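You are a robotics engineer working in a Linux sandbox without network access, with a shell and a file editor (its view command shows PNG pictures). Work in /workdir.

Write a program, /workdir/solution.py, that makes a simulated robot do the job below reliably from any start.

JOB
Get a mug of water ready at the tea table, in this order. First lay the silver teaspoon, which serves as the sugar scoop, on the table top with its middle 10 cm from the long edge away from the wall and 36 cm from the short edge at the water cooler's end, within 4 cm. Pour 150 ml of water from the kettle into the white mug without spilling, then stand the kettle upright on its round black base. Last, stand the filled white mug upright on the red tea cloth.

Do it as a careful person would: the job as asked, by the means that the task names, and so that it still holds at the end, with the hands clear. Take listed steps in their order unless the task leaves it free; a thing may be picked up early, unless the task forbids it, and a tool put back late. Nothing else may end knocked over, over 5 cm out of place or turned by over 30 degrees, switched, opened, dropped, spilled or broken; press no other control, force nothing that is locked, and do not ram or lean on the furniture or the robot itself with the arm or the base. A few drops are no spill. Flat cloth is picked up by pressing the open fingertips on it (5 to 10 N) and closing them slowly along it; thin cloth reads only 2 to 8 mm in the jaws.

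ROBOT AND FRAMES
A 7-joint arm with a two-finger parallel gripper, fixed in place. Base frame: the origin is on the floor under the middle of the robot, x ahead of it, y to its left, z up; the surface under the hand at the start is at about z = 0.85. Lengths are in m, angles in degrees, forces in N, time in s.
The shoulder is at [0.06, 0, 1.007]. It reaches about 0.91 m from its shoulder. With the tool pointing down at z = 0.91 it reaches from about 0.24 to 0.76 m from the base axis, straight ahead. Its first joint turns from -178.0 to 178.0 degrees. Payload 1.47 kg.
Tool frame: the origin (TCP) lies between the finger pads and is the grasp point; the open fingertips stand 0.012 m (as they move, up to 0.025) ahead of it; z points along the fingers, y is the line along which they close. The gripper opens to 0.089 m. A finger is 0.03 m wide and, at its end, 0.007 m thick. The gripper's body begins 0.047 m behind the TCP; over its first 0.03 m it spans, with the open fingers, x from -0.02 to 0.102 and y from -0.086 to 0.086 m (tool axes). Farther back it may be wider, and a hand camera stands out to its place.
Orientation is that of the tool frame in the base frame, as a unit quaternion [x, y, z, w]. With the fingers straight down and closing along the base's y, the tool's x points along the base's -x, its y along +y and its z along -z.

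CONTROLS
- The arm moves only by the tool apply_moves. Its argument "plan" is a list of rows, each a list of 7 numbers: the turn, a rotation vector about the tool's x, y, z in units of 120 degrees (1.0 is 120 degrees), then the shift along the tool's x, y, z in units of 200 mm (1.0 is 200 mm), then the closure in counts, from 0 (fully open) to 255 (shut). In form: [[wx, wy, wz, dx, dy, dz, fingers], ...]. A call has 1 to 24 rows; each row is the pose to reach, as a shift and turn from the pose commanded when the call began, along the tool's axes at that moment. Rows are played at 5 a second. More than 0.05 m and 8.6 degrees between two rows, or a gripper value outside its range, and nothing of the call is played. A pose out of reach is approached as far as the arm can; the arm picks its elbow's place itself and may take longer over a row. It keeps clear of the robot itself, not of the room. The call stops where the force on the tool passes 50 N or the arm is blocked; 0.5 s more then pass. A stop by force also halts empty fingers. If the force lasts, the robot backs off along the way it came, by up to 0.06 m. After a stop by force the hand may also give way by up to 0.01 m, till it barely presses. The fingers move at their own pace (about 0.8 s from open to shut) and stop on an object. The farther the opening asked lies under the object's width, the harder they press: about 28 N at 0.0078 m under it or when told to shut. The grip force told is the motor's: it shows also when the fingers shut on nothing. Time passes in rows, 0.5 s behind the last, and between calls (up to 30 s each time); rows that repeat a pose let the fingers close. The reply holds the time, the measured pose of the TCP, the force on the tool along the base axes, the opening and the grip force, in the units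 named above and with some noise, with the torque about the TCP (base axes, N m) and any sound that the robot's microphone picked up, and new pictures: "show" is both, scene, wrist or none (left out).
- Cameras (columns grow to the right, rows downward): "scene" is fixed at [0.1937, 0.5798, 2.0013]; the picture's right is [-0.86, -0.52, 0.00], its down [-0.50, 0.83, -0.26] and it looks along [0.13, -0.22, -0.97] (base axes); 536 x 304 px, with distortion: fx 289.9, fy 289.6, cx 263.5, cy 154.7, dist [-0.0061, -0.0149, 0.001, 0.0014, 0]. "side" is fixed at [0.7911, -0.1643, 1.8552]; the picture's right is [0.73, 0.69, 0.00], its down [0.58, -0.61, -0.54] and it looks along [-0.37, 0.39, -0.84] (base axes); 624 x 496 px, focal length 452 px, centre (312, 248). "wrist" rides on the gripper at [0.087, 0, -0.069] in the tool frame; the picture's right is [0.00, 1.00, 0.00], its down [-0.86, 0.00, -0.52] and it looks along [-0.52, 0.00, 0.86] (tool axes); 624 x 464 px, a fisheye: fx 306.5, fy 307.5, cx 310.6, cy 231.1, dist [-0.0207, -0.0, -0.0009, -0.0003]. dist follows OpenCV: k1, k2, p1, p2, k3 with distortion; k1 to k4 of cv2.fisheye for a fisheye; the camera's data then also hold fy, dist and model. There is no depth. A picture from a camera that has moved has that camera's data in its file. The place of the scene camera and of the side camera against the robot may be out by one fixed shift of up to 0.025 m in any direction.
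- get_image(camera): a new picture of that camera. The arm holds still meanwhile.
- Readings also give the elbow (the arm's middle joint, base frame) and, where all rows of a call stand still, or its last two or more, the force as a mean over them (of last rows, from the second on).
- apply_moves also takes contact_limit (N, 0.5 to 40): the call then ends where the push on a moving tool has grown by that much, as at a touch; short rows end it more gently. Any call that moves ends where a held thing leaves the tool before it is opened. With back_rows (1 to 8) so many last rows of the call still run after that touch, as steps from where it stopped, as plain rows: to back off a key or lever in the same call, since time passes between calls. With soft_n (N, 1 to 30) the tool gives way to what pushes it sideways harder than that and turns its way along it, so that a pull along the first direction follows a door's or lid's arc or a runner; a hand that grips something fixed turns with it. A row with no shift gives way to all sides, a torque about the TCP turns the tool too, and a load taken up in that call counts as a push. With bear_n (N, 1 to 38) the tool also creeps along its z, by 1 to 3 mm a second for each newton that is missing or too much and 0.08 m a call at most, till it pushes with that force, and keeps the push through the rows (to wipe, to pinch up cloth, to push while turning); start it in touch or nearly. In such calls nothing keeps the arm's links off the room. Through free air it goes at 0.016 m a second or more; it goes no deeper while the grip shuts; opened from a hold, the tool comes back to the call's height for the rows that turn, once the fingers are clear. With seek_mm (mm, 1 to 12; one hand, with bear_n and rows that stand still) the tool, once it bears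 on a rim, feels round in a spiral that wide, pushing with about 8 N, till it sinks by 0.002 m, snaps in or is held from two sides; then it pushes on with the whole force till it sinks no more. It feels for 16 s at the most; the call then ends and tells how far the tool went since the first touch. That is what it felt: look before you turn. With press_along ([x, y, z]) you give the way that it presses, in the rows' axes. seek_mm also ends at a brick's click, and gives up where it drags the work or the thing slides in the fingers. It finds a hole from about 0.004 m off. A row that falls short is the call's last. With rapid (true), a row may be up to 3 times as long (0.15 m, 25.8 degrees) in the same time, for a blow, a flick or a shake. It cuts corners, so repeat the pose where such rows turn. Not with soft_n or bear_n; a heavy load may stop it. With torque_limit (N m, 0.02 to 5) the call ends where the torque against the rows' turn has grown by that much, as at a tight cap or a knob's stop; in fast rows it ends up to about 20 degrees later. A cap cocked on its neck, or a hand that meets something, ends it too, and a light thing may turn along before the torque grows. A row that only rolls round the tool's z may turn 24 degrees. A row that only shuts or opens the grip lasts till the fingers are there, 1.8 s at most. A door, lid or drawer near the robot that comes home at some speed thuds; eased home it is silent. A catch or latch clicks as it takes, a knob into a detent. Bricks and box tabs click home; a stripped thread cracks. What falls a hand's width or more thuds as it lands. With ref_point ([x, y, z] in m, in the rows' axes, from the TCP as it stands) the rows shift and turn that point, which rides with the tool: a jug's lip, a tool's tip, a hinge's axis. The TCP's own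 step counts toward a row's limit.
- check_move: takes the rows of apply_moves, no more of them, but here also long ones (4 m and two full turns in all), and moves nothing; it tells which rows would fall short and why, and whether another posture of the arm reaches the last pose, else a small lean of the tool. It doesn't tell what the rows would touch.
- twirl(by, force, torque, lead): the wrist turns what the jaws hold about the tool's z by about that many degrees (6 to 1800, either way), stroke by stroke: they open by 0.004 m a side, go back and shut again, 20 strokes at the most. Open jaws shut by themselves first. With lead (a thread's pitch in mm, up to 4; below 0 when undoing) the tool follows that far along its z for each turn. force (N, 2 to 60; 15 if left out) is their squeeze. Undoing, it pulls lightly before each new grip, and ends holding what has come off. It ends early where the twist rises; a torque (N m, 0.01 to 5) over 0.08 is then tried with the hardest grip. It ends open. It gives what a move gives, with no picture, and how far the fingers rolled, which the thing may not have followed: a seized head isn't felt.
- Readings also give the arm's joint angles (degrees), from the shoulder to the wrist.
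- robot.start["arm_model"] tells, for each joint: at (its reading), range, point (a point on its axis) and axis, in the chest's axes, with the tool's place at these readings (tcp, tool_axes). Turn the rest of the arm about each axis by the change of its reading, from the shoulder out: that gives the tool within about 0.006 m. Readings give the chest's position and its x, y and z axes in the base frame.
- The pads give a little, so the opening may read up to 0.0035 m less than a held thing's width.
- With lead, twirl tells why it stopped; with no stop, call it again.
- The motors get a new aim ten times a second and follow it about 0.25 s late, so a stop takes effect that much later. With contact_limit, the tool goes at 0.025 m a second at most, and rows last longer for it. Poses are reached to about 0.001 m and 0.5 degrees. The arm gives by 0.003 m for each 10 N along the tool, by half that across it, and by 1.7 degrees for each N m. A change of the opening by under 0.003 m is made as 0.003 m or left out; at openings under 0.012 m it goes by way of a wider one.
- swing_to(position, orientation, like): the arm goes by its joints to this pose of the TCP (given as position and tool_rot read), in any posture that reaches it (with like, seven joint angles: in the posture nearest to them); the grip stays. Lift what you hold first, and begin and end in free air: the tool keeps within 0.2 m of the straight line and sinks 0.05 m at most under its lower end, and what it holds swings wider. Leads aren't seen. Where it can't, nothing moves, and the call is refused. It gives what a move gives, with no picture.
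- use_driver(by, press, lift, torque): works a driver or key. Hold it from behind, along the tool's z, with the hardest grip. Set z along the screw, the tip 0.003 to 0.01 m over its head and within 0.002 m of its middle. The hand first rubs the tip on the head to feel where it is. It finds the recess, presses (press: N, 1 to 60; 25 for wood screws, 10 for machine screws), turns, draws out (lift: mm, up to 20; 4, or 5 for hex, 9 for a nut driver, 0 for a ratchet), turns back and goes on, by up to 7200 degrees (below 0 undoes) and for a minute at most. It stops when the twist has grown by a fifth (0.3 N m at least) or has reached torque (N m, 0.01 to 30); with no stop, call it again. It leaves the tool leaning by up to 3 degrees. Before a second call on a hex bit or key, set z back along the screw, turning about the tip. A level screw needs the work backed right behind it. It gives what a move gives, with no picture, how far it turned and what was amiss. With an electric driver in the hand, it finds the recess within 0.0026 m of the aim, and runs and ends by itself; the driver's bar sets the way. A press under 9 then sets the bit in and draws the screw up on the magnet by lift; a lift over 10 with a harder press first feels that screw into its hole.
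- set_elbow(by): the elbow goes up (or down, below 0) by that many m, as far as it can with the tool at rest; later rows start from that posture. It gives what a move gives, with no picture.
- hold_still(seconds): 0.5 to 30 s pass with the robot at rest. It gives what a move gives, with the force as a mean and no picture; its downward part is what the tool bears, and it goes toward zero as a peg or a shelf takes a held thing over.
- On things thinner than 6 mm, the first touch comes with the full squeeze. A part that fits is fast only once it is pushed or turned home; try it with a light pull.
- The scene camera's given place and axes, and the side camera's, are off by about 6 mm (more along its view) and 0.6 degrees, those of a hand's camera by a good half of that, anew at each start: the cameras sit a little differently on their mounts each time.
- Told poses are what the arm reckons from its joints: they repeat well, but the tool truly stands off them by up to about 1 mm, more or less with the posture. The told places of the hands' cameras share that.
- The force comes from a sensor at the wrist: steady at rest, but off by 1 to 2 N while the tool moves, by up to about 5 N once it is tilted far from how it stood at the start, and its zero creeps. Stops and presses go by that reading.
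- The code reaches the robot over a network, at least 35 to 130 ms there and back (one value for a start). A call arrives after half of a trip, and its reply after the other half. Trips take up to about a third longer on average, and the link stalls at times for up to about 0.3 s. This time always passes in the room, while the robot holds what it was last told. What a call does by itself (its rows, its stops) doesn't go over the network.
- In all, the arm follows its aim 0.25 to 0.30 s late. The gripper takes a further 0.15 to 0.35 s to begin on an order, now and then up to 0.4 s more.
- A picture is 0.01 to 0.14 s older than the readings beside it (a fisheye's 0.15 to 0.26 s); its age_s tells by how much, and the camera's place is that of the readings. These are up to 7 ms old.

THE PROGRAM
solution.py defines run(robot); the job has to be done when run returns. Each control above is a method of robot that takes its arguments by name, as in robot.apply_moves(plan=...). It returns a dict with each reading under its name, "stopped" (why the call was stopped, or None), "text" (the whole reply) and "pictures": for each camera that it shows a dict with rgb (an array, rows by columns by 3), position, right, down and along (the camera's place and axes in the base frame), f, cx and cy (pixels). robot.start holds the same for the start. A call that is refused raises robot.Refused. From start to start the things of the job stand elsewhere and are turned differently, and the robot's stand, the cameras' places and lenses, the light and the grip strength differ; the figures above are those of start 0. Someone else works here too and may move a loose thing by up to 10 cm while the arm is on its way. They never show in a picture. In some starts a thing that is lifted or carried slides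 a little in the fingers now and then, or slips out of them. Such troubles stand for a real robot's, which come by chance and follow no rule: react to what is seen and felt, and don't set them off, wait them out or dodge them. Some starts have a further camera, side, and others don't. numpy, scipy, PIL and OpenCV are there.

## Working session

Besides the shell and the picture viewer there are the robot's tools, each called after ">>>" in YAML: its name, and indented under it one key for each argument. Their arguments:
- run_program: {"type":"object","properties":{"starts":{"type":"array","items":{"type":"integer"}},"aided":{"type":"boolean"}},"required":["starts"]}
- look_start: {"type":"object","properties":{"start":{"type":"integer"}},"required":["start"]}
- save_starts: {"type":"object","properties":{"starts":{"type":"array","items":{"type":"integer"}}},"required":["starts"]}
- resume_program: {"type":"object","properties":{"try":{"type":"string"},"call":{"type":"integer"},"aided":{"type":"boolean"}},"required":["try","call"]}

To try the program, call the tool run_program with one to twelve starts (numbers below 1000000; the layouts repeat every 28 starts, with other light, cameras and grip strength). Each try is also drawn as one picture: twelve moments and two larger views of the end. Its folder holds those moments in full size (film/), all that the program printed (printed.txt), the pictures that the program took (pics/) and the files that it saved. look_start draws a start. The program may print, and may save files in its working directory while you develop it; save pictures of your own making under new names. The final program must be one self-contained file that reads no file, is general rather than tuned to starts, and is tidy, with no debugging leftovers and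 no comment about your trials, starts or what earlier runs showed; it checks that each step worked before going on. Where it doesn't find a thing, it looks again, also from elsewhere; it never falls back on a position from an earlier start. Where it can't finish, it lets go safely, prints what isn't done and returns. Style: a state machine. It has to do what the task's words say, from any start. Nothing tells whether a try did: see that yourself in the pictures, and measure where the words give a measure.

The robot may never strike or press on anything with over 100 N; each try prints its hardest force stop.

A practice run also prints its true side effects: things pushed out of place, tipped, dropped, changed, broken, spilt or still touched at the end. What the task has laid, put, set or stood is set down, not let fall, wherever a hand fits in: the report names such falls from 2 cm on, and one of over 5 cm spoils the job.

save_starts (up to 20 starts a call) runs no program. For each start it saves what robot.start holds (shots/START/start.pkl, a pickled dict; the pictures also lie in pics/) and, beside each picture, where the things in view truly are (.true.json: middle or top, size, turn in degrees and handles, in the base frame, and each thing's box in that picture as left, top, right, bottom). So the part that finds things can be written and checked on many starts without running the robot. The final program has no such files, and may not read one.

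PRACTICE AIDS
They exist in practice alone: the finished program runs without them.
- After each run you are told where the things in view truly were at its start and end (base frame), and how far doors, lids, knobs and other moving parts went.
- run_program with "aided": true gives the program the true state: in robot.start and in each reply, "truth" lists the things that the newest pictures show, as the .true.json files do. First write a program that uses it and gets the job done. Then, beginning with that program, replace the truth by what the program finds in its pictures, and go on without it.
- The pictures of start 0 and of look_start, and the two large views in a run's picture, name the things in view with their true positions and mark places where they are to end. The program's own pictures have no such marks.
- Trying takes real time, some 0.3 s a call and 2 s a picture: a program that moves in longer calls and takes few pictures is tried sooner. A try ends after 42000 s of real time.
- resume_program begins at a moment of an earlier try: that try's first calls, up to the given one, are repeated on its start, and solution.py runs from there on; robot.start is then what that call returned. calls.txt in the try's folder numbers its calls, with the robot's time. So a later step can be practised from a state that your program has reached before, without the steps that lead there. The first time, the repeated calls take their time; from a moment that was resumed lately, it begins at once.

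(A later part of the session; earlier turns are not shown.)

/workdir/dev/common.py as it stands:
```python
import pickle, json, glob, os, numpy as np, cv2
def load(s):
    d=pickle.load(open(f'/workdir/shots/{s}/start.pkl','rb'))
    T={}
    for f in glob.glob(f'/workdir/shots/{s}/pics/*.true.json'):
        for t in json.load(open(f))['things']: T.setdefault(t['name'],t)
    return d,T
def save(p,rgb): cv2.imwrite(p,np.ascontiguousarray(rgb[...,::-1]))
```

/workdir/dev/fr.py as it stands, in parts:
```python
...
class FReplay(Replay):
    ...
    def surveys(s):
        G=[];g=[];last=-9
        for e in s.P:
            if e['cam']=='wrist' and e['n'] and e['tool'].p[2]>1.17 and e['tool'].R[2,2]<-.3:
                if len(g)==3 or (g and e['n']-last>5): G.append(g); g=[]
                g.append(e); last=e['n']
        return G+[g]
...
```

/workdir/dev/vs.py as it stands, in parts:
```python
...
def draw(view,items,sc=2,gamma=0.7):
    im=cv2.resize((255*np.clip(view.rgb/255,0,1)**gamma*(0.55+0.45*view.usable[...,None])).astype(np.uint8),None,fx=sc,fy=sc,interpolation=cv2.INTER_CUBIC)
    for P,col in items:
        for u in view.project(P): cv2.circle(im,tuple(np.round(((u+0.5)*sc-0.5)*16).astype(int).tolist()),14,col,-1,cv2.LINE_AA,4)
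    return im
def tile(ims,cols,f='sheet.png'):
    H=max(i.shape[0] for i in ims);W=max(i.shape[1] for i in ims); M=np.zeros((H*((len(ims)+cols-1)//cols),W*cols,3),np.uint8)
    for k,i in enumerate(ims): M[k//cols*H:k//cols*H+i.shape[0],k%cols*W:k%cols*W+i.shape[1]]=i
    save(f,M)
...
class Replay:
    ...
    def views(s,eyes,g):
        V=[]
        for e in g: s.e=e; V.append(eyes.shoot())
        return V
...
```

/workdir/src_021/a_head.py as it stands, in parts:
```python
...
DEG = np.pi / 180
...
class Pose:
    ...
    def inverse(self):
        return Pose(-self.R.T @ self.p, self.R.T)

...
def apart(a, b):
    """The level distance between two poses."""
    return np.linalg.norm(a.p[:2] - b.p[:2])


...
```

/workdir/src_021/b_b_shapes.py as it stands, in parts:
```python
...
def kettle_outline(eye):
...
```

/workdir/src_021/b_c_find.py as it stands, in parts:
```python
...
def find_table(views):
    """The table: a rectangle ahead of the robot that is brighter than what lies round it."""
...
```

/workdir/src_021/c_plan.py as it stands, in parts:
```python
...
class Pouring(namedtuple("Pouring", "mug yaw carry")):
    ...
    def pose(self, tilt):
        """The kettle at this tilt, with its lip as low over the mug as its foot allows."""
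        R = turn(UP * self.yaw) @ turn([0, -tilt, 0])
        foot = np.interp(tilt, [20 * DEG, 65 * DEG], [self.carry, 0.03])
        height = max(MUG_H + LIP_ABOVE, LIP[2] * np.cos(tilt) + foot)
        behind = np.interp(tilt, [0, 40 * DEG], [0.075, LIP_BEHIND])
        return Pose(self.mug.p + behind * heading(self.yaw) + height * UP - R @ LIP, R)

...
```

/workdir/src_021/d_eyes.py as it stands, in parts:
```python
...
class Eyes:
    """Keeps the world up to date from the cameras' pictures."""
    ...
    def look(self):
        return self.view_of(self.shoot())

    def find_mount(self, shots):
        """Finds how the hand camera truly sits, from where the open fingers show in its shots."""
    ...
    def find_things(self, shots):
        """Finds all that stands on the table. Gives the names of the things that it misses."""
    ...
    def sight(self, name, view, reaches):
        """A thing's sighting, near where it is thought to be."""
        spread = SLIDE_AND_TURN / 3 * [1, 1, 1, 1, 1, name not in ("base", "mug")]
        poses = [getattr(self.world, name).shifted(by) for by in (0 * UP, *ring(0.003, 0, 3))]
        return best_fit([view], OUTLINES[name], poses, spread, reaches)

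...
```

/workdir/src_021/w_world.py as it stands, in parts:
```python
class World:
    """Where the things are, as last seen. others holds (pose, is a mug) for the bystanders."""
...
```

View /workdir/runs/022_start153/film.png

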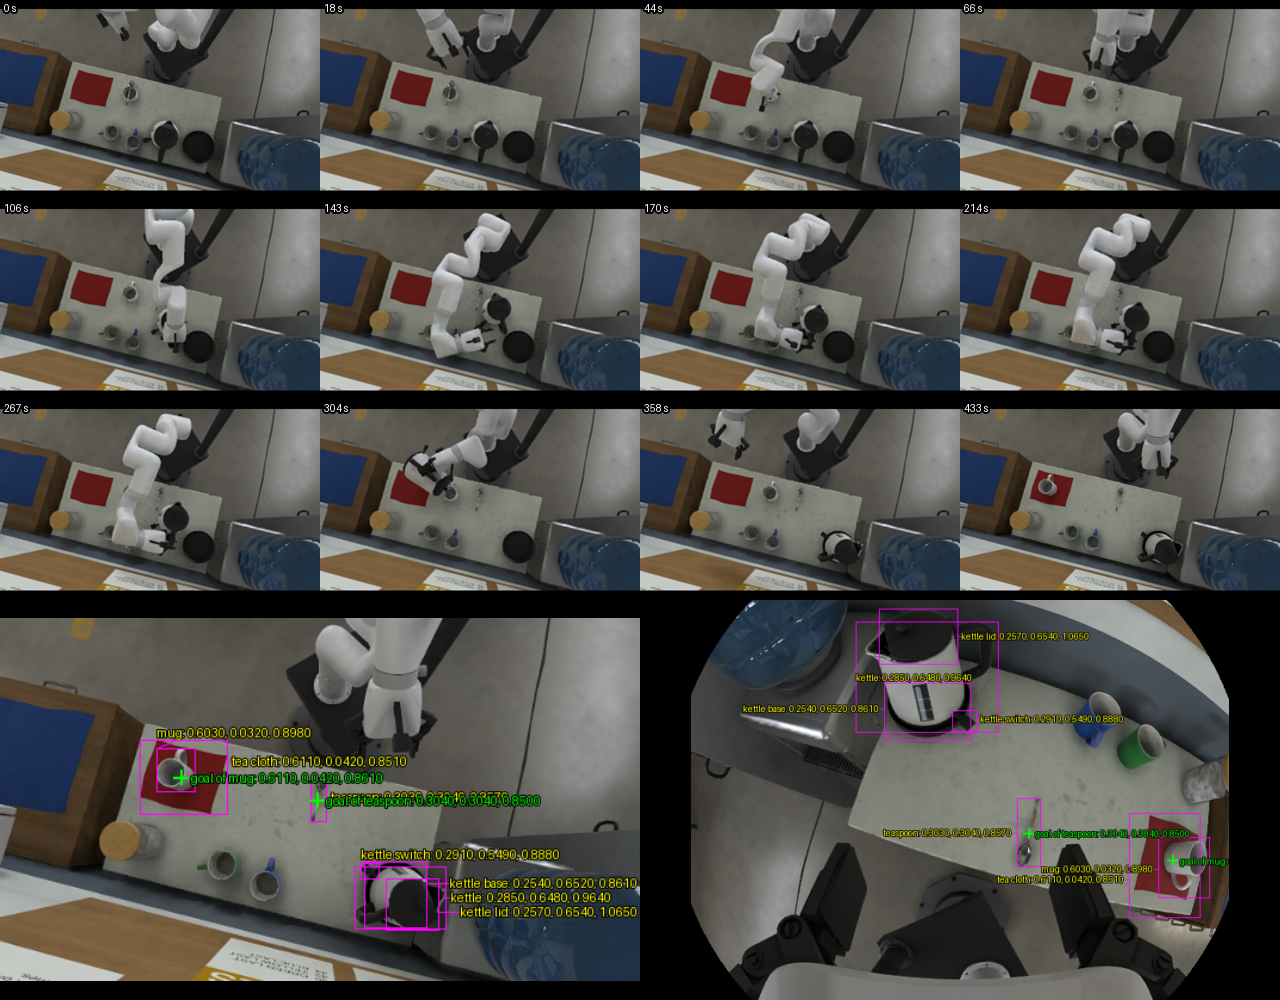

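View /workdir/dev/sheet.png

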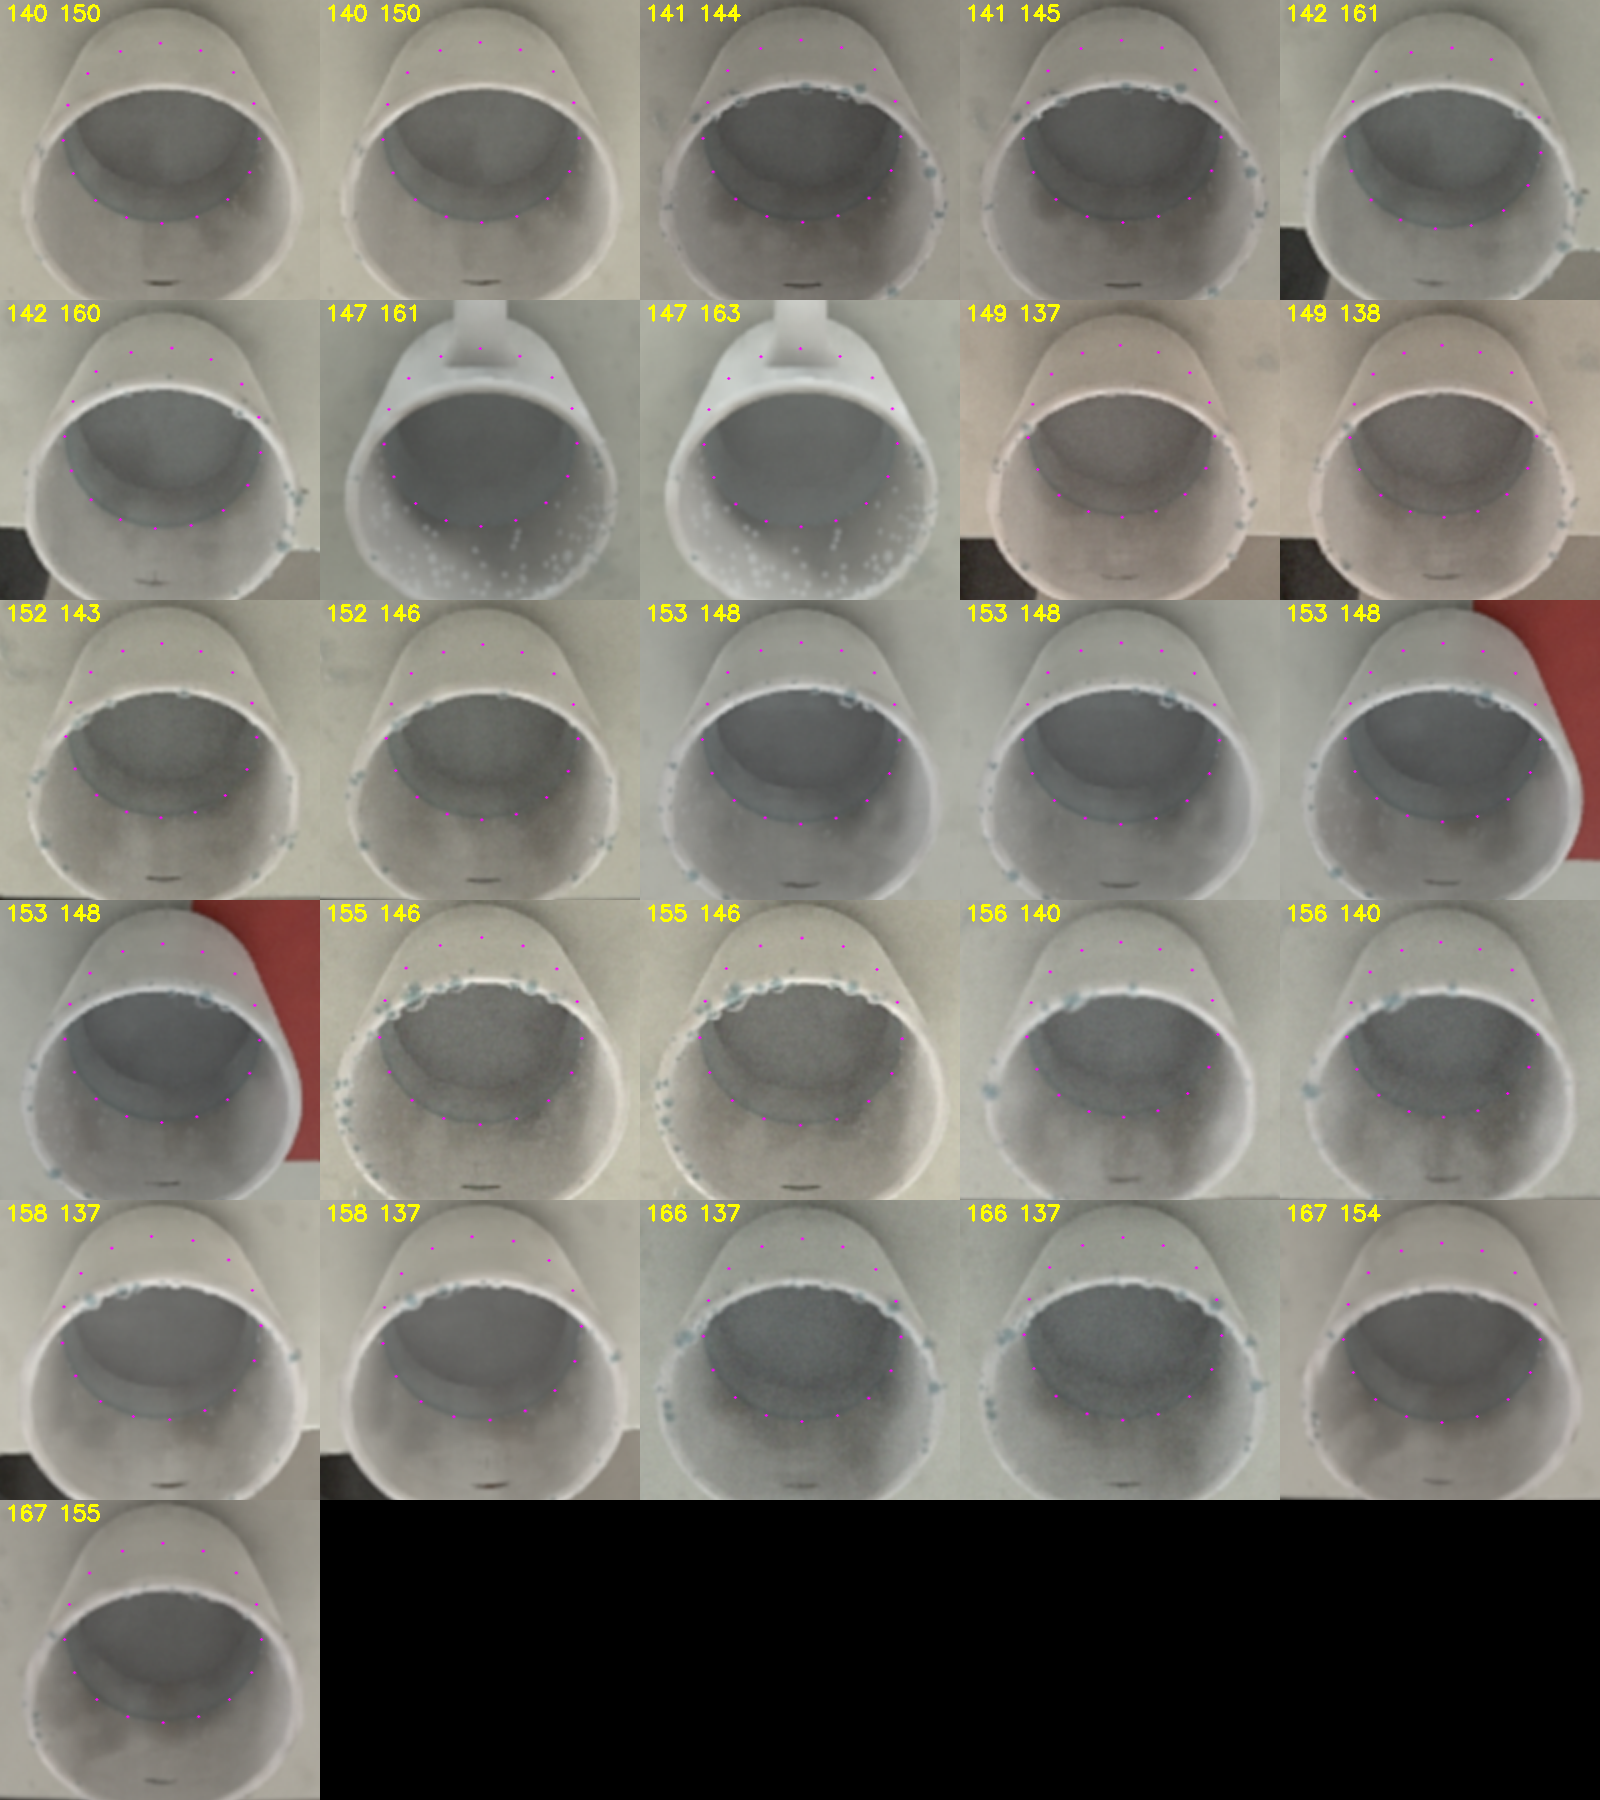

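```bash
cd /workdir/dev; export OMP_NUM_THREADS=1 OPENBLAS_NUM_THREADS=1; sed -n 165,201p ../data/022_start153/calls.txt | tr '\n' ';'; echo; cat fk.py
```

```text
165 357.7 s get_image;166 364.3 s apply_moves;167 364.3 s get_image;168 364.5 s get_image;169 365.7 s apply_moves;170 370.5 s apply_moves;171 370.6 s get_image;172 373.0 s apply_moves;173 375.3 s apply_moves;174 381.2 s apply_moves;175 382.1 s apply_moves;176 384.2 s apply_moves;177 386.4 s apply_moves;178 389.2 s apply_moves;179 389.2 s get_image;180 391.7 s apply_moves;181 391.7 s get_image;182 394.2 s apply_moves;183 394.2 s get_image;184 401.5 s apply_moves;185 401.6 s get_image;186 401.7 s get_image;187 403.0 s apply_moves;188 407.8 s apply_moves;189 407.8 s get_image;190 410.3 s apply_moves;191 412.7 s apply_moves;192 418.4 s apply_moves;193 420.7 s apply_moves;194 422.9 s apply_moves;195 425.1 s apply_moves;196 427.8 s apply_moves;197 427.9 s get_image;198 430.4 s apply_moves;199 430.5 s get_image;200 433.1 s apply_moves;201 433.1 s get_image;
"""Kinematic stand-in for robot and eyes: exercises the state machine and the planner."""
from common import *
import time as _t,sys,traceback
exec(''.join(open('/workdir/src/'+f).read() for f in ['a_head.py','w_world.py','b_a_views.py','b_b_shapes.py','b_c_find.py','c_plan.py','d_arm.py','e_job.py']))
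_s=open('tp.py').read(); exec(_s[_s.index('def tworld'):_s.index('def info')])
_s=open('r1.py').read(); exec(_s[_s.index('def parts'):_s.index('if __name__')])
class time:
    @staticmethod
    def sleep(x): RB.pass_time(x)
class Refused(Exception): pass
class Robot:
    Refused=Refused
    def __init__(s,layout,seed,trouble):
        d,T=load(layout); s.w=tworld(T,layout); s.r=np.random.default_rng(seed); s.kin=Kinematics(d); s.P=Planner(s.kin,s.w)
        s.q=np.radians(d['joint angles']); s.pose=s.kin.tool_at(s.q); s.t=0; s.open=0.0888; s.held=None; s.n=0; s.zero=0
        s.weight=s.r.uniform(11.5,14); s.onset=onset_tilt(s.weight)+s.r.normal()*DEG; s.gone=0; s.inmug=0; s.trouble=trouble; s.notes=[]; s.least=(1,'')
        s.start=dict(d,**s.reply()); s.sag=s.r.uniform(4,20 if trouble else 12)*DEG; s.move_at=s.r.integers(4,110) if trouble else -1; s.slips=int(trouble and s.r.random()<.4)
    def reply(s,stop=None,**k):
        return dict({'position':s.pose.p,'tool_rot':Rotation.from_matrix(s.pose.R).as_quat(),'joint angles':s.q/DEG,'opening':s.open,'time':s.t,'stopped':stop,'elbow':s.kin.forward(s.q[None])[2][0,3]},**k)
    def note(s,x):
        if x not in s.notes: s.notes.append(x); VERB and print('     !',x)
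    def pass_time(s,dt):
        s.t+=dt
        if s.held=='kettle':
            pend=max(ML_PER_RAD*(s.w.kettle.tilt-s.onset)-s.gone,0); out=pend-pend/(1+WEIR*np.sqrt(pend)*dt/2)**2; s.gone+=out
            if np.linalg.norm((s.w.kettle@LIP-s.w.mug.p)[:2])<0.034: s.inmug+=out
            elif out>0.5: s.note('SPILL')
    def floor(s,name,pose):
        if name=='kettle' and apart(pose,s.w.base)<0.012: return TABLE_Z+BASE_SEAT
        return TABLE_Z
    def disturb(s):
        s.n+=1
        if s.n==s.move_at:
            for _ in range(200):
                n=s.r.choice(['mug','mug','kettle','base','spoon']); a=getattr(s.w,n)
                if n==s.held or np.linalg.norm(s.pose.p-a.p)<0.2 or n=='spoon' and s.w.spoon_on_mug or n in('kettle','base') and s.w.kettle_seated: continue
                if n=='mug' and s.held=='kettle' and s.w.kettle.tilt>0.5: continue
                b=a.shifted(s.r.uniform(.03,.1)*heading(s.r.uniform(0,7))); sh={'mug':MUG_SHELL,'kettle':KETTLE_SHELL,'spoon':SPOON_SHELL,'base':balls_of(ring(BASE_R,0.01,16),0)}[n]
                if s.w.inside_edge(b.p)>{'kettle':.085,'base':.09}.get(n,.05) and Obstacles(s.w,(n,'spoon' if s.w.spoon_on_mug else '')).clearance(b@sh[:,:3],sh[:,3])>.01:
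                    if n=='mug' and s.w.spoon_on_mug and s.held!='spoon': s.w.spoon=s.w.spoon.shifted(b.p-a.p)
                    setattr(s.w,n,b); s.note('moved %s in %s'%(n,STATE[-1])); break
    def check(s):
        near=[n for n in('kettle','mug','spoon') if np.linalg.norm(s.pose.p-getattr(s.w,n)@{'kettle':[.119,0,.15],'mug':[0,0,.07],'spoon':[0,0,0]}[n])<0.09]
        wo=set(near)|{s.held}|({'mug'} if 'spoon' in near and s.w.spoon_on_mug else set())
        load=NO_LOAD
        if s.held:
            a=getattr(s.w,s.held); load=placed(s.pose.inverse()@a,HANDLING[s.held].shell)
            if s.held=='kettle' and apart(a,s.w.base)<0.012: wo.add('base')
            if s.held=='kettle' and a.tilt>.5: wo.add('mug')
        r=s.P.room_in(s.q[None],np.vstack([hand_balls(s.open),load]),Obstacles(s.w,wo))[0]
        if r<s.least[0]:
            s.least=(r,STATE[-1])
            if r<0.002 and VERB: print('      tight',s.n,s.held,parts(s.P,s.q,np.vstack([hand_balls(s.open),load]),Obstacles(s.w,wo)),'sag %.0f'%(s.sag/DEG))
    def settle(s):
        if not s.held: return 0
        n=s.held; a=s.pose@s.grip.inverse(); pts={'kettle':ring(KETTLE_R,0,16),'mug':ring(MUG_R,0,8),'spoon':np.zeros((1,3))}[n]
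        if n=='kettle' and not s.sagged and (a@pts)[:,2].max()>TABLE_Z+0.008 and s.loop:
            s.sagged=True; x=s.r.uniform(-1,1,2)*(12 if s.trouble else 4)*DEG
            s.grip=Pose(s.grip.p,turn([x[0],s.sag,x[1]])@s.grip.R); a=s.pose@s.grip.inverse(); s.lifting=True
        setattr(s.w,n,a); depth=s.floor(n,a)-(a@pts)[:,2].min()
        if depth<-0.003: s.lifting=False
        if n=='spoon' and s.slips and a.p[2]>TABLE_Z+.05 and apart(a,s.w.mug)>.12 and s.r.random()<.3:
            s.slips=0; s.held=None; s.open=0.0; s.w.spoon=Pose.upright(*a.p[:2],s.r.uniform(0,7)); s.note('spoon slipped')
        return 0 if s.lifting else depth
    def apply_moves(s,plan,contact_limit=None):
        s.disturb(); base=s.pose; last=base; stop=None; assert 1<=len(plan)<=24
        goals=[base@Pose(np.array(r[3:6])*.2,turn(np.array(r[:3])*120*DEG)) for r in plan]
        for a,b in zip([base]+goals,goals):
            d=a.inverse()@b
            if np.linalg.norm(d.p)>0.05 or np.linalg.norm(turn_of(d.R))>8.6*DEG: s.note('REFUSED row in '+STATE[-1]); raise Refused('row too long')
        for r,g in zip(plan,goals):
            z0=s.pose.p[2]; q,miss=s.kin.solve(s.q[None],g.p[None],g.R[None],6); s.q=q[0]; s.pose=s.kin.tool_at(s.q); s.pass_time(0.2)
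            want=FULL_OPENING*(1-r[6]/255)
            if s.held and want>s.open+0.003:
                a=getattr(s.w,s.held); f=s.floor(s.held,a)
                if a.p[2]>f+0.012 and not (s.held=='spoon' and apart(a,s.w.mug)<.03): s.note('DROP %s %.0f'%(s.held,1000*(a.p[2]-f)))
                if not (s.held=='spoon' and apart(a,s.w.mug)<.03): setattr(s.w,s.held,Pose.upright(*a.p[:2],a.yaw,f))
                s.held=None
            if not s.held:
                s.open=want
                if want<0.001:
                    for n,at,wd in(('kettle',[.119,0,.138],.026),('kettle',[.104,0,.188],.022),('mug',[0,0,MUG_H-.022],.078),('spoon',[0,0,.025],.006)):
                        if np.linalg.norm(getattr(s.w,n)@at-s.pose.p)<0.016 and s.open0>wd:
                            s.held=n; s.open=wd; s.grip=getattr(s.w,n).inverse()@s.pose; s.sagged=False; s.loop=at[2]==.138; s.lifting=False
                s.open0=want
            depth=s.settle(); s.check()
            if miss[0]>0.004: stop='short'; s.note('short in '+STATE[-1]); break
            if depth>0.0005 and contact_limit and s.pose.p[2]<z0: stop='contact'; break
            if depth>0.006: s.note('RAM %s in %s'%(s.held,STATE[-1]))
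        s.pass_time(0.55); s.zero+=s.r.normal()*0.15; return s.reply(stop)
    def hold_still(s,seconds):
        s.disturb(); s.pass_time(seconds/2+.25); f=s.zero+s.r.normal()*.015+(s.weight-s.gone/ML_PER_N if s.held=='kettle' else 0); s.pass_time(seconds/2+.25); s.zero+=s.r.normal()*.012
        return s.reply(**{'mean force':[0,0,-f]})
    def swing_to(s,position,orientation,like):
        s.disturb()
        for q in np.linspace(s.q,np.radians(like),10): s.q=q; s.pose=s.kin.tool_at(q); s.check()
        s.note('swing'); s.t+=3; return s.reply()
    def set_elbow(s,by):
        h=lambda q:s.kin.forward(q[None])[2][0,3,2]
        for _ in range(40):
            p,R,pts,d=s.kin.forward(s.q[None]); Jm=np.concatenate([np.cross(d,p[:,None]-pts),d],2)[0].T; nul=np.linalg.svd(Jm)[2][-1]
            c=[s.kin.solve((s.q+k*.06*nul)[None],s.pose.p[None],s.pose.R[None],3) for k in(1,-1)]; c=[q[0] for q,m in c if m[0]<.001 and s.kin.slack(q)[0]>.05]
            if not c or max(map(h,c))<h(s.q)+.0005: break
            s.q=max(c,key=h); s.check()
        return s.reply()
class Eyes:
    def __init__(s,arm,kin,world): s.arm,s.world,s.T=arm,world,RB.w
    def noisy(s,n):
        a=getattr(s.T,n); return Pose(a.p+[*RB.r.normal(size=2)*.001,0],a.R)
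    def shoot(s): RB.disturb(); return 1
    def find_mount(s,v): pass
    def find_table(s,v): s.world.table=s.T.table
    def find_things(s,v):
        for n in('spoon','mug','kettle','base','cloth'): setattr(s.world,n,s.noisy(n))
        s.world.others=s.T.others; return set()
    def still(s,n): return apart(getattr(s.world,n),getattr(s.T,n))<.012
    def look_closely(s,n): return s.still(n)
    between_fingers=look_closely
    def seen_from_above(s,n,k): return s.still(n)
    def water_in_mug(s): return RB.inmug
    def kettle_grip(s,taken):
        if RB.held!='kettle': raise Setback('no kettle')
        if RB.trouble and RB.r.random()<.15:
            RB.grip=Pose(RB.grip.p,turn(RB.r.normal(size=3)*2*DEG)@RB.grip.R); RB.settle()
        return RB.grip
STATE=['start']
for st in State:
    n=st.name.lower()
    if hasattr(Job,n):
        def g(self,_f=getattr(Job,n),_n=n):
            STATE.append(_n); VERB and print('>>',_n,RB.n,*['%s %s'%(k,tb(RB.w,getattr(RB.w,k))) for k in('kettle','mug','base') if _n in('take_kettle','recover')],flush=True); return _f(self)
        setattr(Job,n,g)
VERB=False
def one(layout,seed,trouble):
    global RB,J
    RB=Robot(layout,seed,trouble); del STATE[1:]; t0=_t.time()
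    import io; out=io.StringIO()
    try:
        with contextlib.redirect_stdout(sys.stdout if VERB else out): J=Job(RB); J.run()
    except Exception: traceback.print_exc()
    w=RB.w; ok=w.spoon_laid and w.kettle_seated and w.mug_on_cloth and abs(RB.inmug-150)<22 and not RB.held
    msgs=Counter(l for l in out.getvalue().split('\n') if l and not l.startswith('Done'))
    print(layout,seed,'ok ' if ok else 'FAIL','%.0fml'%RB.inmug,'least %.0f %s'%(1000*RB.least[0],RB.least[1]),'n',RB.n,'t %.0f cpu %.0f'%(RB.t,_t.time()-t0),'room' if 'make_room' in STATE else '',RB.notes or '',dict(msgs) or '',flush=True)
if __name__=='__main__':
    trouble,seed=int(sys.argv[1]),int(sys.argv[2]); L=[int(x) for x in sys.argv[3:]]; VERB=len(L)==1
    for l in L: one(l,seed*100+l,trouble)
```

View /workdir/runs/022_start156/film.png

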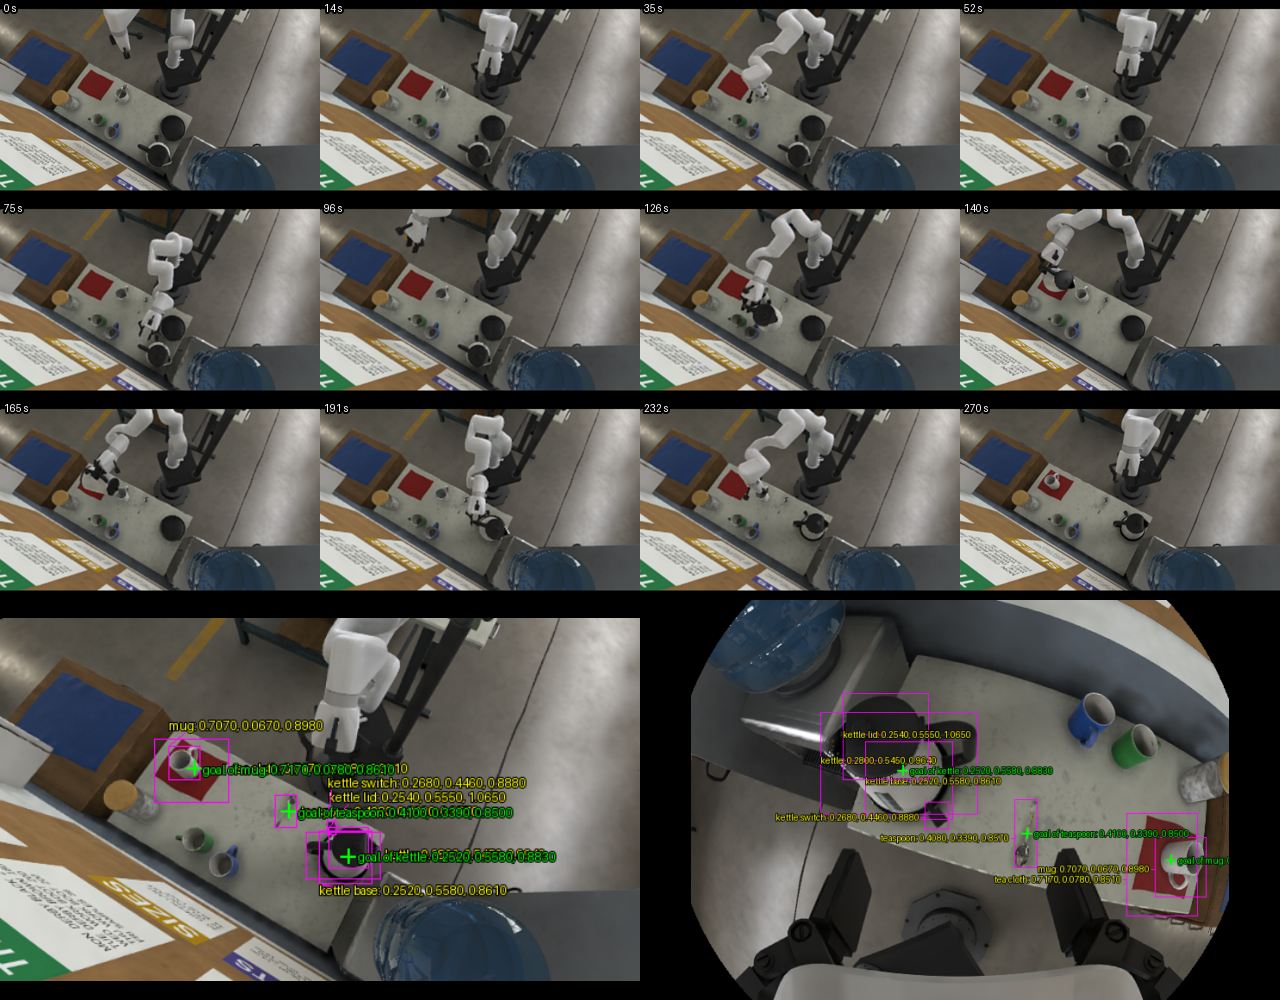

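```bash
cd /workdir/dev; export OMP_NUM_THREADS=1 OPENBLAS_NUM_THREADS=1; cat > o25.py <<'E'
from fr import *
def setup(d):
    R=FReplay('/workdir/data/'+d); w=World(); eyes=Eyes(R,None,w); G=R.surveys(); V=R.views(eyes,G[0]); eyes.find_mount(V); eyes.find_table(V)
    R.scene=[e for e in R.P if e['cam']=='scene'][2]; eyes.find_things(V); return R,w,eyes,G
ps=lambda a:'(%.3f %.3f %.3f) %.0f'%(*a.p,a.yaw/DEG)
R,w,eyes,G=setup('022_start156'); print([[e['n'] for e in g] for g in G]); print([e['n'] for e in R.P if e['cam']=='wrist'][:30]); print('kettle',ps(w.kettle))
ims=[]
for gi in (1,2):
    eyes.find_things(R.views(eyes,G[gi])); print('survey',gi,'kettle',ps(w.kettle))
    for e in [e for e in R.P if e['cam']=='wrist' and e['n']>G[gi][-1]['n']][:2]:
        if e['tool'].p[2]>1.17: continue
        e['last']['opening']=0.046; R.e=e; v=eyes.look(); s=eyes.sight('kettle',v,(14,7,3,2)); s2=eyes.sight('kettle',v,(20,10,5,3))
        print(e['n'],'share %.2f off %.1f | %.2f %.1f'%(s.share,1000*apart(s.pose,w.kettle),s2.share,1000*apart(s2.pose,w.kettle)),ps(s.pose))
        ims.append(draw(v,[(s.pose@kettle_outline(s.pose.inverse()@v.pose.p)[0],(255,0,255))],1,.6))
R,w,eyes,G=setup('022_start153')
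for g in G:
    if g[0]['n']>150: eyes.find_things(R.views(eyes,g)); print([e['n'] for e in g],'mug',ps(w.mug),'cloth',ps(w.cloth))
for n in (171,185,189):
    R.e=R.N[n]; ims.append(draw(eyes.look(),[],1,.6))
tile(ims,3)
E
python3 o25.py
```

```text
[[4, 6, 8], [24, 26, 28], [34, 36, 38], [102, 104, 106], [120, 122, 124]]
[0, 4, 6, 8, 12, 15, 24, 26, 28, 31, 34, 36, 38, 41, 44, 48, 51, 55, 58, 61, 86, 91, 102, 104, 106, 108, 109, 112, 120, 122]
kettle (0.400 0.695 0.850) -41
survey 1 kettle (0.400 0.696 0.850) -41
31 share 0.68 off 4.2 | 0.69 4.1 (0.398 0.692 0.850) -39
survey 2 kettle (0.400 0.697 0.850) -41
41 share 0.57 off 4.5 | 0.63 5.0 (0.399 0.693 0.850) -40
44 share 0.79 off 4.4 | 0.79 4.5 (0.399 0.693 0.850) -41
[161, 163, 165] mug (0.430 0.201 0.850) -135 cloth (0.616 0.043 0.850) -45
[179, 181, 183] mug (0.525 0.124 0.850) -135 cloth (0.616 0.043 0.850) -45
[197, 199, 201] mug (0.617 0.044 0.850) -135 cloth (0.614 0.045 0.850) -45
```

```bash
cd /workdir/dev; export OMP_NUM_THREADS=1 OPENBLAS_NUM_THREADS=1; (for s in 11 12 13 14 15; do timeout 280 python3 fk.py 1 $s 13 15; done > /tmp/a.txt 2>&1 &  for s in 21 22 23 24 25; do timeout 280 python3 fk.py 0 $s 13 15; done > /tmp/b.txt 2>&1; wait); cut -c1-260 /tmp/a.txt /tmp/b.txt
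```

```text
13 1113 FAIL 0ml least 10 survey n 66 t 83 cpu 38 room ['moved kettle in take_spoon'] {'MAKE_ROOM: there is no room to work': 7, 'Not done: the water is not poured.': 1, 'Not done: the kettle is not on its base.': 1, 'Not done: the mug is not on the tea cloth.
15 1115 ok  154ml least 11 take_spoon n 82 t 161 cpu 10  ['moved mug in survey'] 
13 1213 ok  160ml least 10 survey n 123 t 238 cpu 15 room ['swing', 'moved mug in survey'] {'POUR: there is no room to pour': 1}
15 1215 ok  148ml least -8 make_room n 107 t 206 cpu 20 room ['spoon slipped', 'swing', 'moved mug in seat_kettle'] {'LAY_SPOON: the spoon has left the fingers': 1}
13 1313 ok  146ml least 10 survey n 104 t 202 cpu 11 room ['moved mug in survey', 'swing'] 
15 1315 ok  166ml least -1 take_kettle n 81 t 156 cpu 9  ['spoon slipped', 'moved mug in survey'] {'LAY_SPOON: the spoon has left the fingers': 1}
13 1413 ok  146ml least 10 survey n 124 t 239 cpu 14 room ['swing', 'moved spoon in pour'] 
15 1415 ok  152ml least -9 make_room n 127 t 246 cpu 19 room ['swing', 'moved spoon in set_mug'] 
13 1513 ok  142ml least -0 take_kettle n 106 t 207 cpu 12 room ['moved base in survey', 'swing'] 
15 1515 ok  151ml least 7 make_room n 122 t 232 cpu 19 room ['moved spoon in set_mug'] 
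13 2113 ok  146ml least 9 make_room n 103 t 200 cpu 11 room ['swing'] 
15 2115 ok  148ml least 11 take_spoon n 101 t 198 cpu 23 room  
13 2213 ok  142ml least 10 survey n 126 t 239 cpu 16 room ['swing'] {'POUR: there is no room to pour': 1}
15 2215 ok  160ml least 11 take_spoon n 103 t 199 cpu 22 room  
13 2313 ok  159ml least 9 make_room n 126 t 241 cpu 14 room ['swing'] {'POUR: there is no room to pour': 1}
15 2315 ok  162ml least 11 take_spoon n 103 t 199 cpu 17 room  
13 2413 ok  142ml least 9 make_room n 103 t 201 cpu 10 room ['swing'] 
15 2415 ok  142ml least 11 take_spoon n 105 t 202 cpu 18 room  
13 2513 ok  151ml least 9 make_room n 107 t 205 cpu 11 room ['swing'] 
15 2515 ok  156ml least 11 take_spoon n 105 t 202 cpu 18 room  
```

View /workdir/dev/sheet.png

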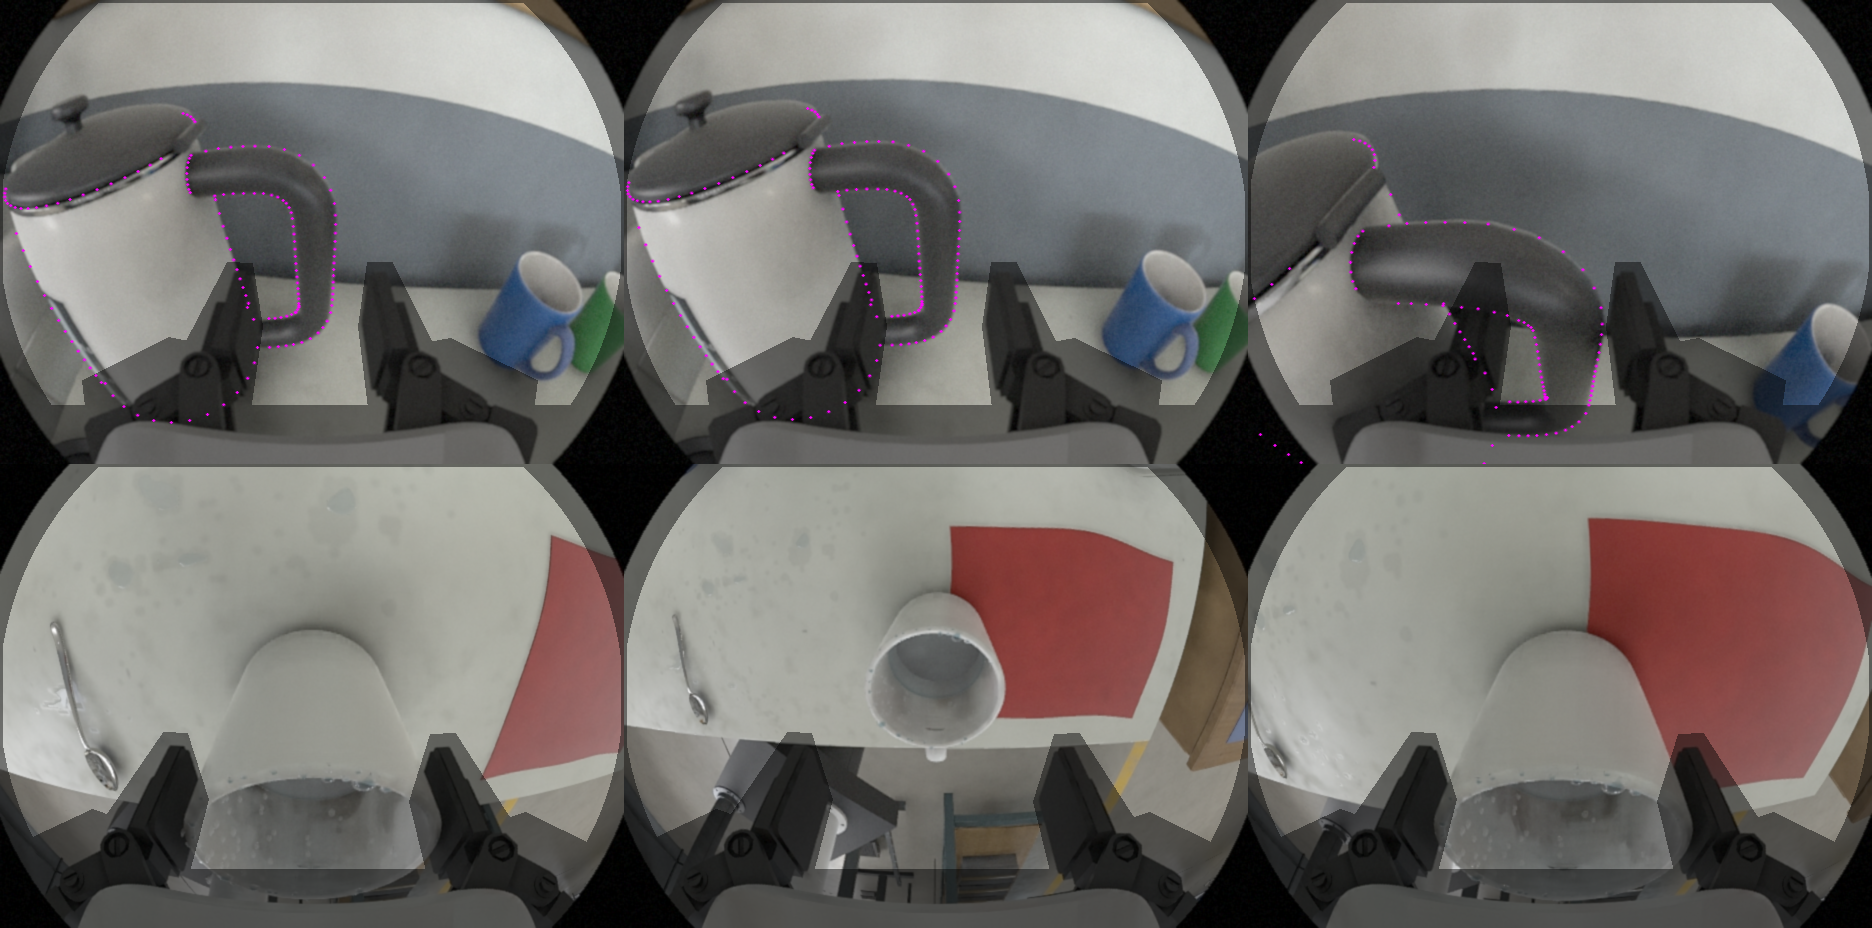

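```bash
cd /workdir/dev; export OMP_NUM_THREADS=1 OPENBLAS_NUM_THREADS=1; timeout 280 python3 fk.py 1 11 13 | cut -c1-200 | head -24; cat tp.py | head -30; cat r1.py | head -30
```

```text
>> survey 0
>> take_spoon 7
     ! moved kettle in take_spoon
>> lay_spoon 12
>> survey 17
>> take_kettle 24 kettle [-0.135  0.09   0.   ] yaw 90 mug [ 0.062 -0.109  0.   ] yaw -90 base [-0.38   0.086  0.   ] yaw 79
>> make_room 24
MAKE_ROOM: there is no room to work
>> recover 24 kettle [-0.135  0.09   0.   ] yaw 90 mug [ 0.062 -0.109  0.   ] yaw -90 base [-0.38   0.086  0.   ] yaw 79
>> survey 24
>> take_kettle 30 kettle [-0.135  0.09   0.   ] yaw 90 mug [ 0.062 -0.109  0.   ] yaw -90 base [-0.38   0.086  0.   ] yaw 79
>> make_room 30
MAKE_ROOM: there is no room to work
>> recover 30 kettle [-0.135  0.09   0.   ] yaw 90 mug [ 0.062 -0.109  0.   ] yaw -90 base [-0.38   0.086  0.   ] yaw 79
>> survey 30
>> take_kettle 36 kettle [-0.135  0.09   0.   ] yaw 90 mug [ 0.062 -0.109  0.   ] yaw -90 base [-0.38   0.086  0.   ] yaw 79
>> make_room 36
MAKE_ROOM: there is no room to work
>> recover 36 kettle [-0.135  0.09   0.   ] yaw 90 mug [ 0.062 -0.109  0.   ] yaw -90 base [-0.38   0.086  0.   ] yaw 79
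>> survey 36
>> take_kettle 42 kettle [-0.135  0.09   0.   ] yaw 90 mug [ 0.062 -0.109  0.   ] yaw -90 base [-0.38   0.086  0.   ] yaw 79
>> make_room 42
MAKE_ROOM: there is no room to work
>> recover 42 kettle [-0.135  0.09   0.   ] yaw 90 mug [ 0.062 -0.109  0.   ] yaw -90 base [-0.38   0.086  0.   ] yaw 79
from common import *
import time,sys
exec(''.join(open('/workdir/src/'+f).read() for f in ['a_head.py','w_world.py','c_plan.py']))
def tworld(T,seed=0):
    w=World(); t=T['tea table top']; w.table=Pose.upright(*t['top'][:2],t['yaw']*DEG)
    def mk(n,off,z=TABLE_Z):
        o=T[n]; y=o.get('yaw',0)*DEG; c=np.array(o['centre'])-off*heading(y); return Pose.upright(c[0],c[1],y,z)
    w.kettle=mk('kettle',0.0276); w.mug=mk('mug',0.019); w.base=mk('kettle base',0); w.cloth=mk('tea cloth',0); w.spoon=mk('teaspoon',0,0.942)
    r=np.random.default_rng(seed)
    for i in range(50):
        u,v=r.uniform(-.045,.032),r.uniform(.10,.185)
        w.others=[(w.table@Pose.upright(u,v,-90*DEG,0),True),(w.table@Pose.upright(u+.124,v-.027,20*DEG,0),True),(w.table@Pose.upright(0.35,0.12,0,0),False)]
        if Obstacles(w,('kettle','table','base')).clearance(w.kettle@KETTLE_SHELL[:,:3],KETTLE_SHELL[:,3])>.01 or i>40: break
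    return w
def info(w,P,kg):
    po=P.pour(w.kettle,sagged(kg.plan),kg.posture); se=P.haul('kettle',po.plan[1][-1],sagged(kg.plan),po.posture,w.seat)
    return ' z%s pour %.3f %.0f h%.2f'%(np.round(kg.plan.R[1:,2],2),po.room,wrap(po.plan[0].yaw-w.table.yaw)/DEG,po.plan[0].carry)+(' seat %.3f %.0f h%.2f'%(se.room,wrap(se.plan[-1].yaw-w.table.yaw)/DEG,se.plan[-2].p[2]-TABLE_Z) if se.plan else ' noseat')
if __name__=='__main__':
  for s in [int(x) for x in sys.argv[1:]] or range(28):
    d,T=load(s); w=tworld(T,s); P=Planner(Kinematics(d),w); t0=time.time(); k=w.table.inverse()@w.kettle; out=str(s)
    def shift():
        sh=P.kettle_shift(); e=sh.plan[1][-1]; r=' SHIFT %.3f %s %.0f loop %s %.0fs'%(sh.room,np.round(w.table.R.T@(e.p-w.kettle.p),2),wrap(e.yaw-w.table.yaw)/DEG,sh.plan[0] in LOOP_GRIPS,time.time()-t0); w.kettle=e; return r
    sg=P.spoon_grip()
    if sg.room<LEAST_ROOM: out+=shift(); sg=P.spoon_grip()
    pl=P.haul('spoon',w.spoon,sg.plan,sg.posture,w.spoon_goal).plan[-1]
    out+=' sp %.3f %s off %.0f spin %.0f'%(sg.room,sg.plan.R[0,[0,2]].round(1),1000*np.linalg.norm(pl.p-w.spoon_goal),wrap(pl.yaw-w.spoon.yaw)/DEG); w.spoon=pl
    kg=P.kettle_grip(True)
    if kg.room<LEAST_ROOM: out+=shift(); kg=P.kettle_grip(True)
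    out+=' | ke %.3f'%kg.room+info(w,P,kg); w.kettle=Pose(w.seat,w.kettle.R); mg=P.mug_grip()
    out+=' | mug %.3f %.0f q7 %.0f %.0fs'%(mg.room,mg.plan.yaw/DEG,mg.posture[6]/DEG,time.time()-t0)
from vs import *
from vs import _kpose
def state(d,n):
    L=pickle.load(open('/workdir/data/'+d+'/log.pkl','rb')); T={}; mugs={}
    for e in L:
        if e['n']>n: break
        if 'position' in e: last=e
        for t in e.get('truth') or []:
            if t['name']=='mug': mugs[tuple(np.round(t['centre'][:2],1))]=t
            else: T[t['name']]=t
    m0=[t for t in L[0]['truth'] if t['name']=='mug']
    w=World(); w.table=truth(T,'table')
    for k in('kettle','base','spoon'): setattr(w,k,truth(T,k))
    c=T['tea cloth']; w.cloth=Pose.upright(*c['centre'][:2])
    w.mug=mk(m0[0],0.019,TABLE_Z); w.others=[(mk(m,0.019,TABLE_Z),True) for m in m0[1:]]
    w.others+=[(Pose.upright(*t['centre'][:2]),False) for n_,t in T.items() if 'jar' in n_ and 'lid' not in n_]
    return w,last,Kinematics(L[0]),T
def parts(P,q,balls,ob):
    p,R,joints,directions=P.kin.forward(q[None]); hand=(p[:,None]+balls[:,:3]@R.transpose(0,2,1))[0]
    along=directions[0,4]*np.sign(directions[0,4]@(joints[0,3]-joints[0,5])); fore=joints[0,5]+FOREARM[:,:1]*along
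    C=np.vstack([hand,fore,joints[0,3]]); r=np.r_[balls[:,3],FOREARM[:,1],ELBOW_R]
    g=ob.clearance(C[:,None],r[:,None]); i=g.argmin()
    return 'min %.3f ball %d/%d at %s own %.3f slack %.0f'%(g[i],i,len(hand),np.round(ob.to_table@C[i],3),np.linalg.norm((hand-P.kin.shoulder)[:,:2],axis=1).min()-0.14,P.kin.slack(q[None])[0]/DEG)
def tb(w,p): a=w.table.inverse()@p; return '%s yaw %.0f'%(np.round(a.p,3),a.yaw/DEG)
if __name__=='__main__':
    w,last,kin,T=state('018_start86',73); P=Planner(kin,w); q=np.radians(last['joint angles']); print(last['joint angles'],list(T))
    for k in('kettle','base','mug'): print(k,tb(w,getattr(w,k)))
    print([tb(w,o[0]) for o in w.others]); print(tb(w,pose_in(last)),pose_in(last).R.round(2))
    print(parts(P,q,hand_balls(last['opening']),Obstacles(w)))
    a=pose_in(last)
```

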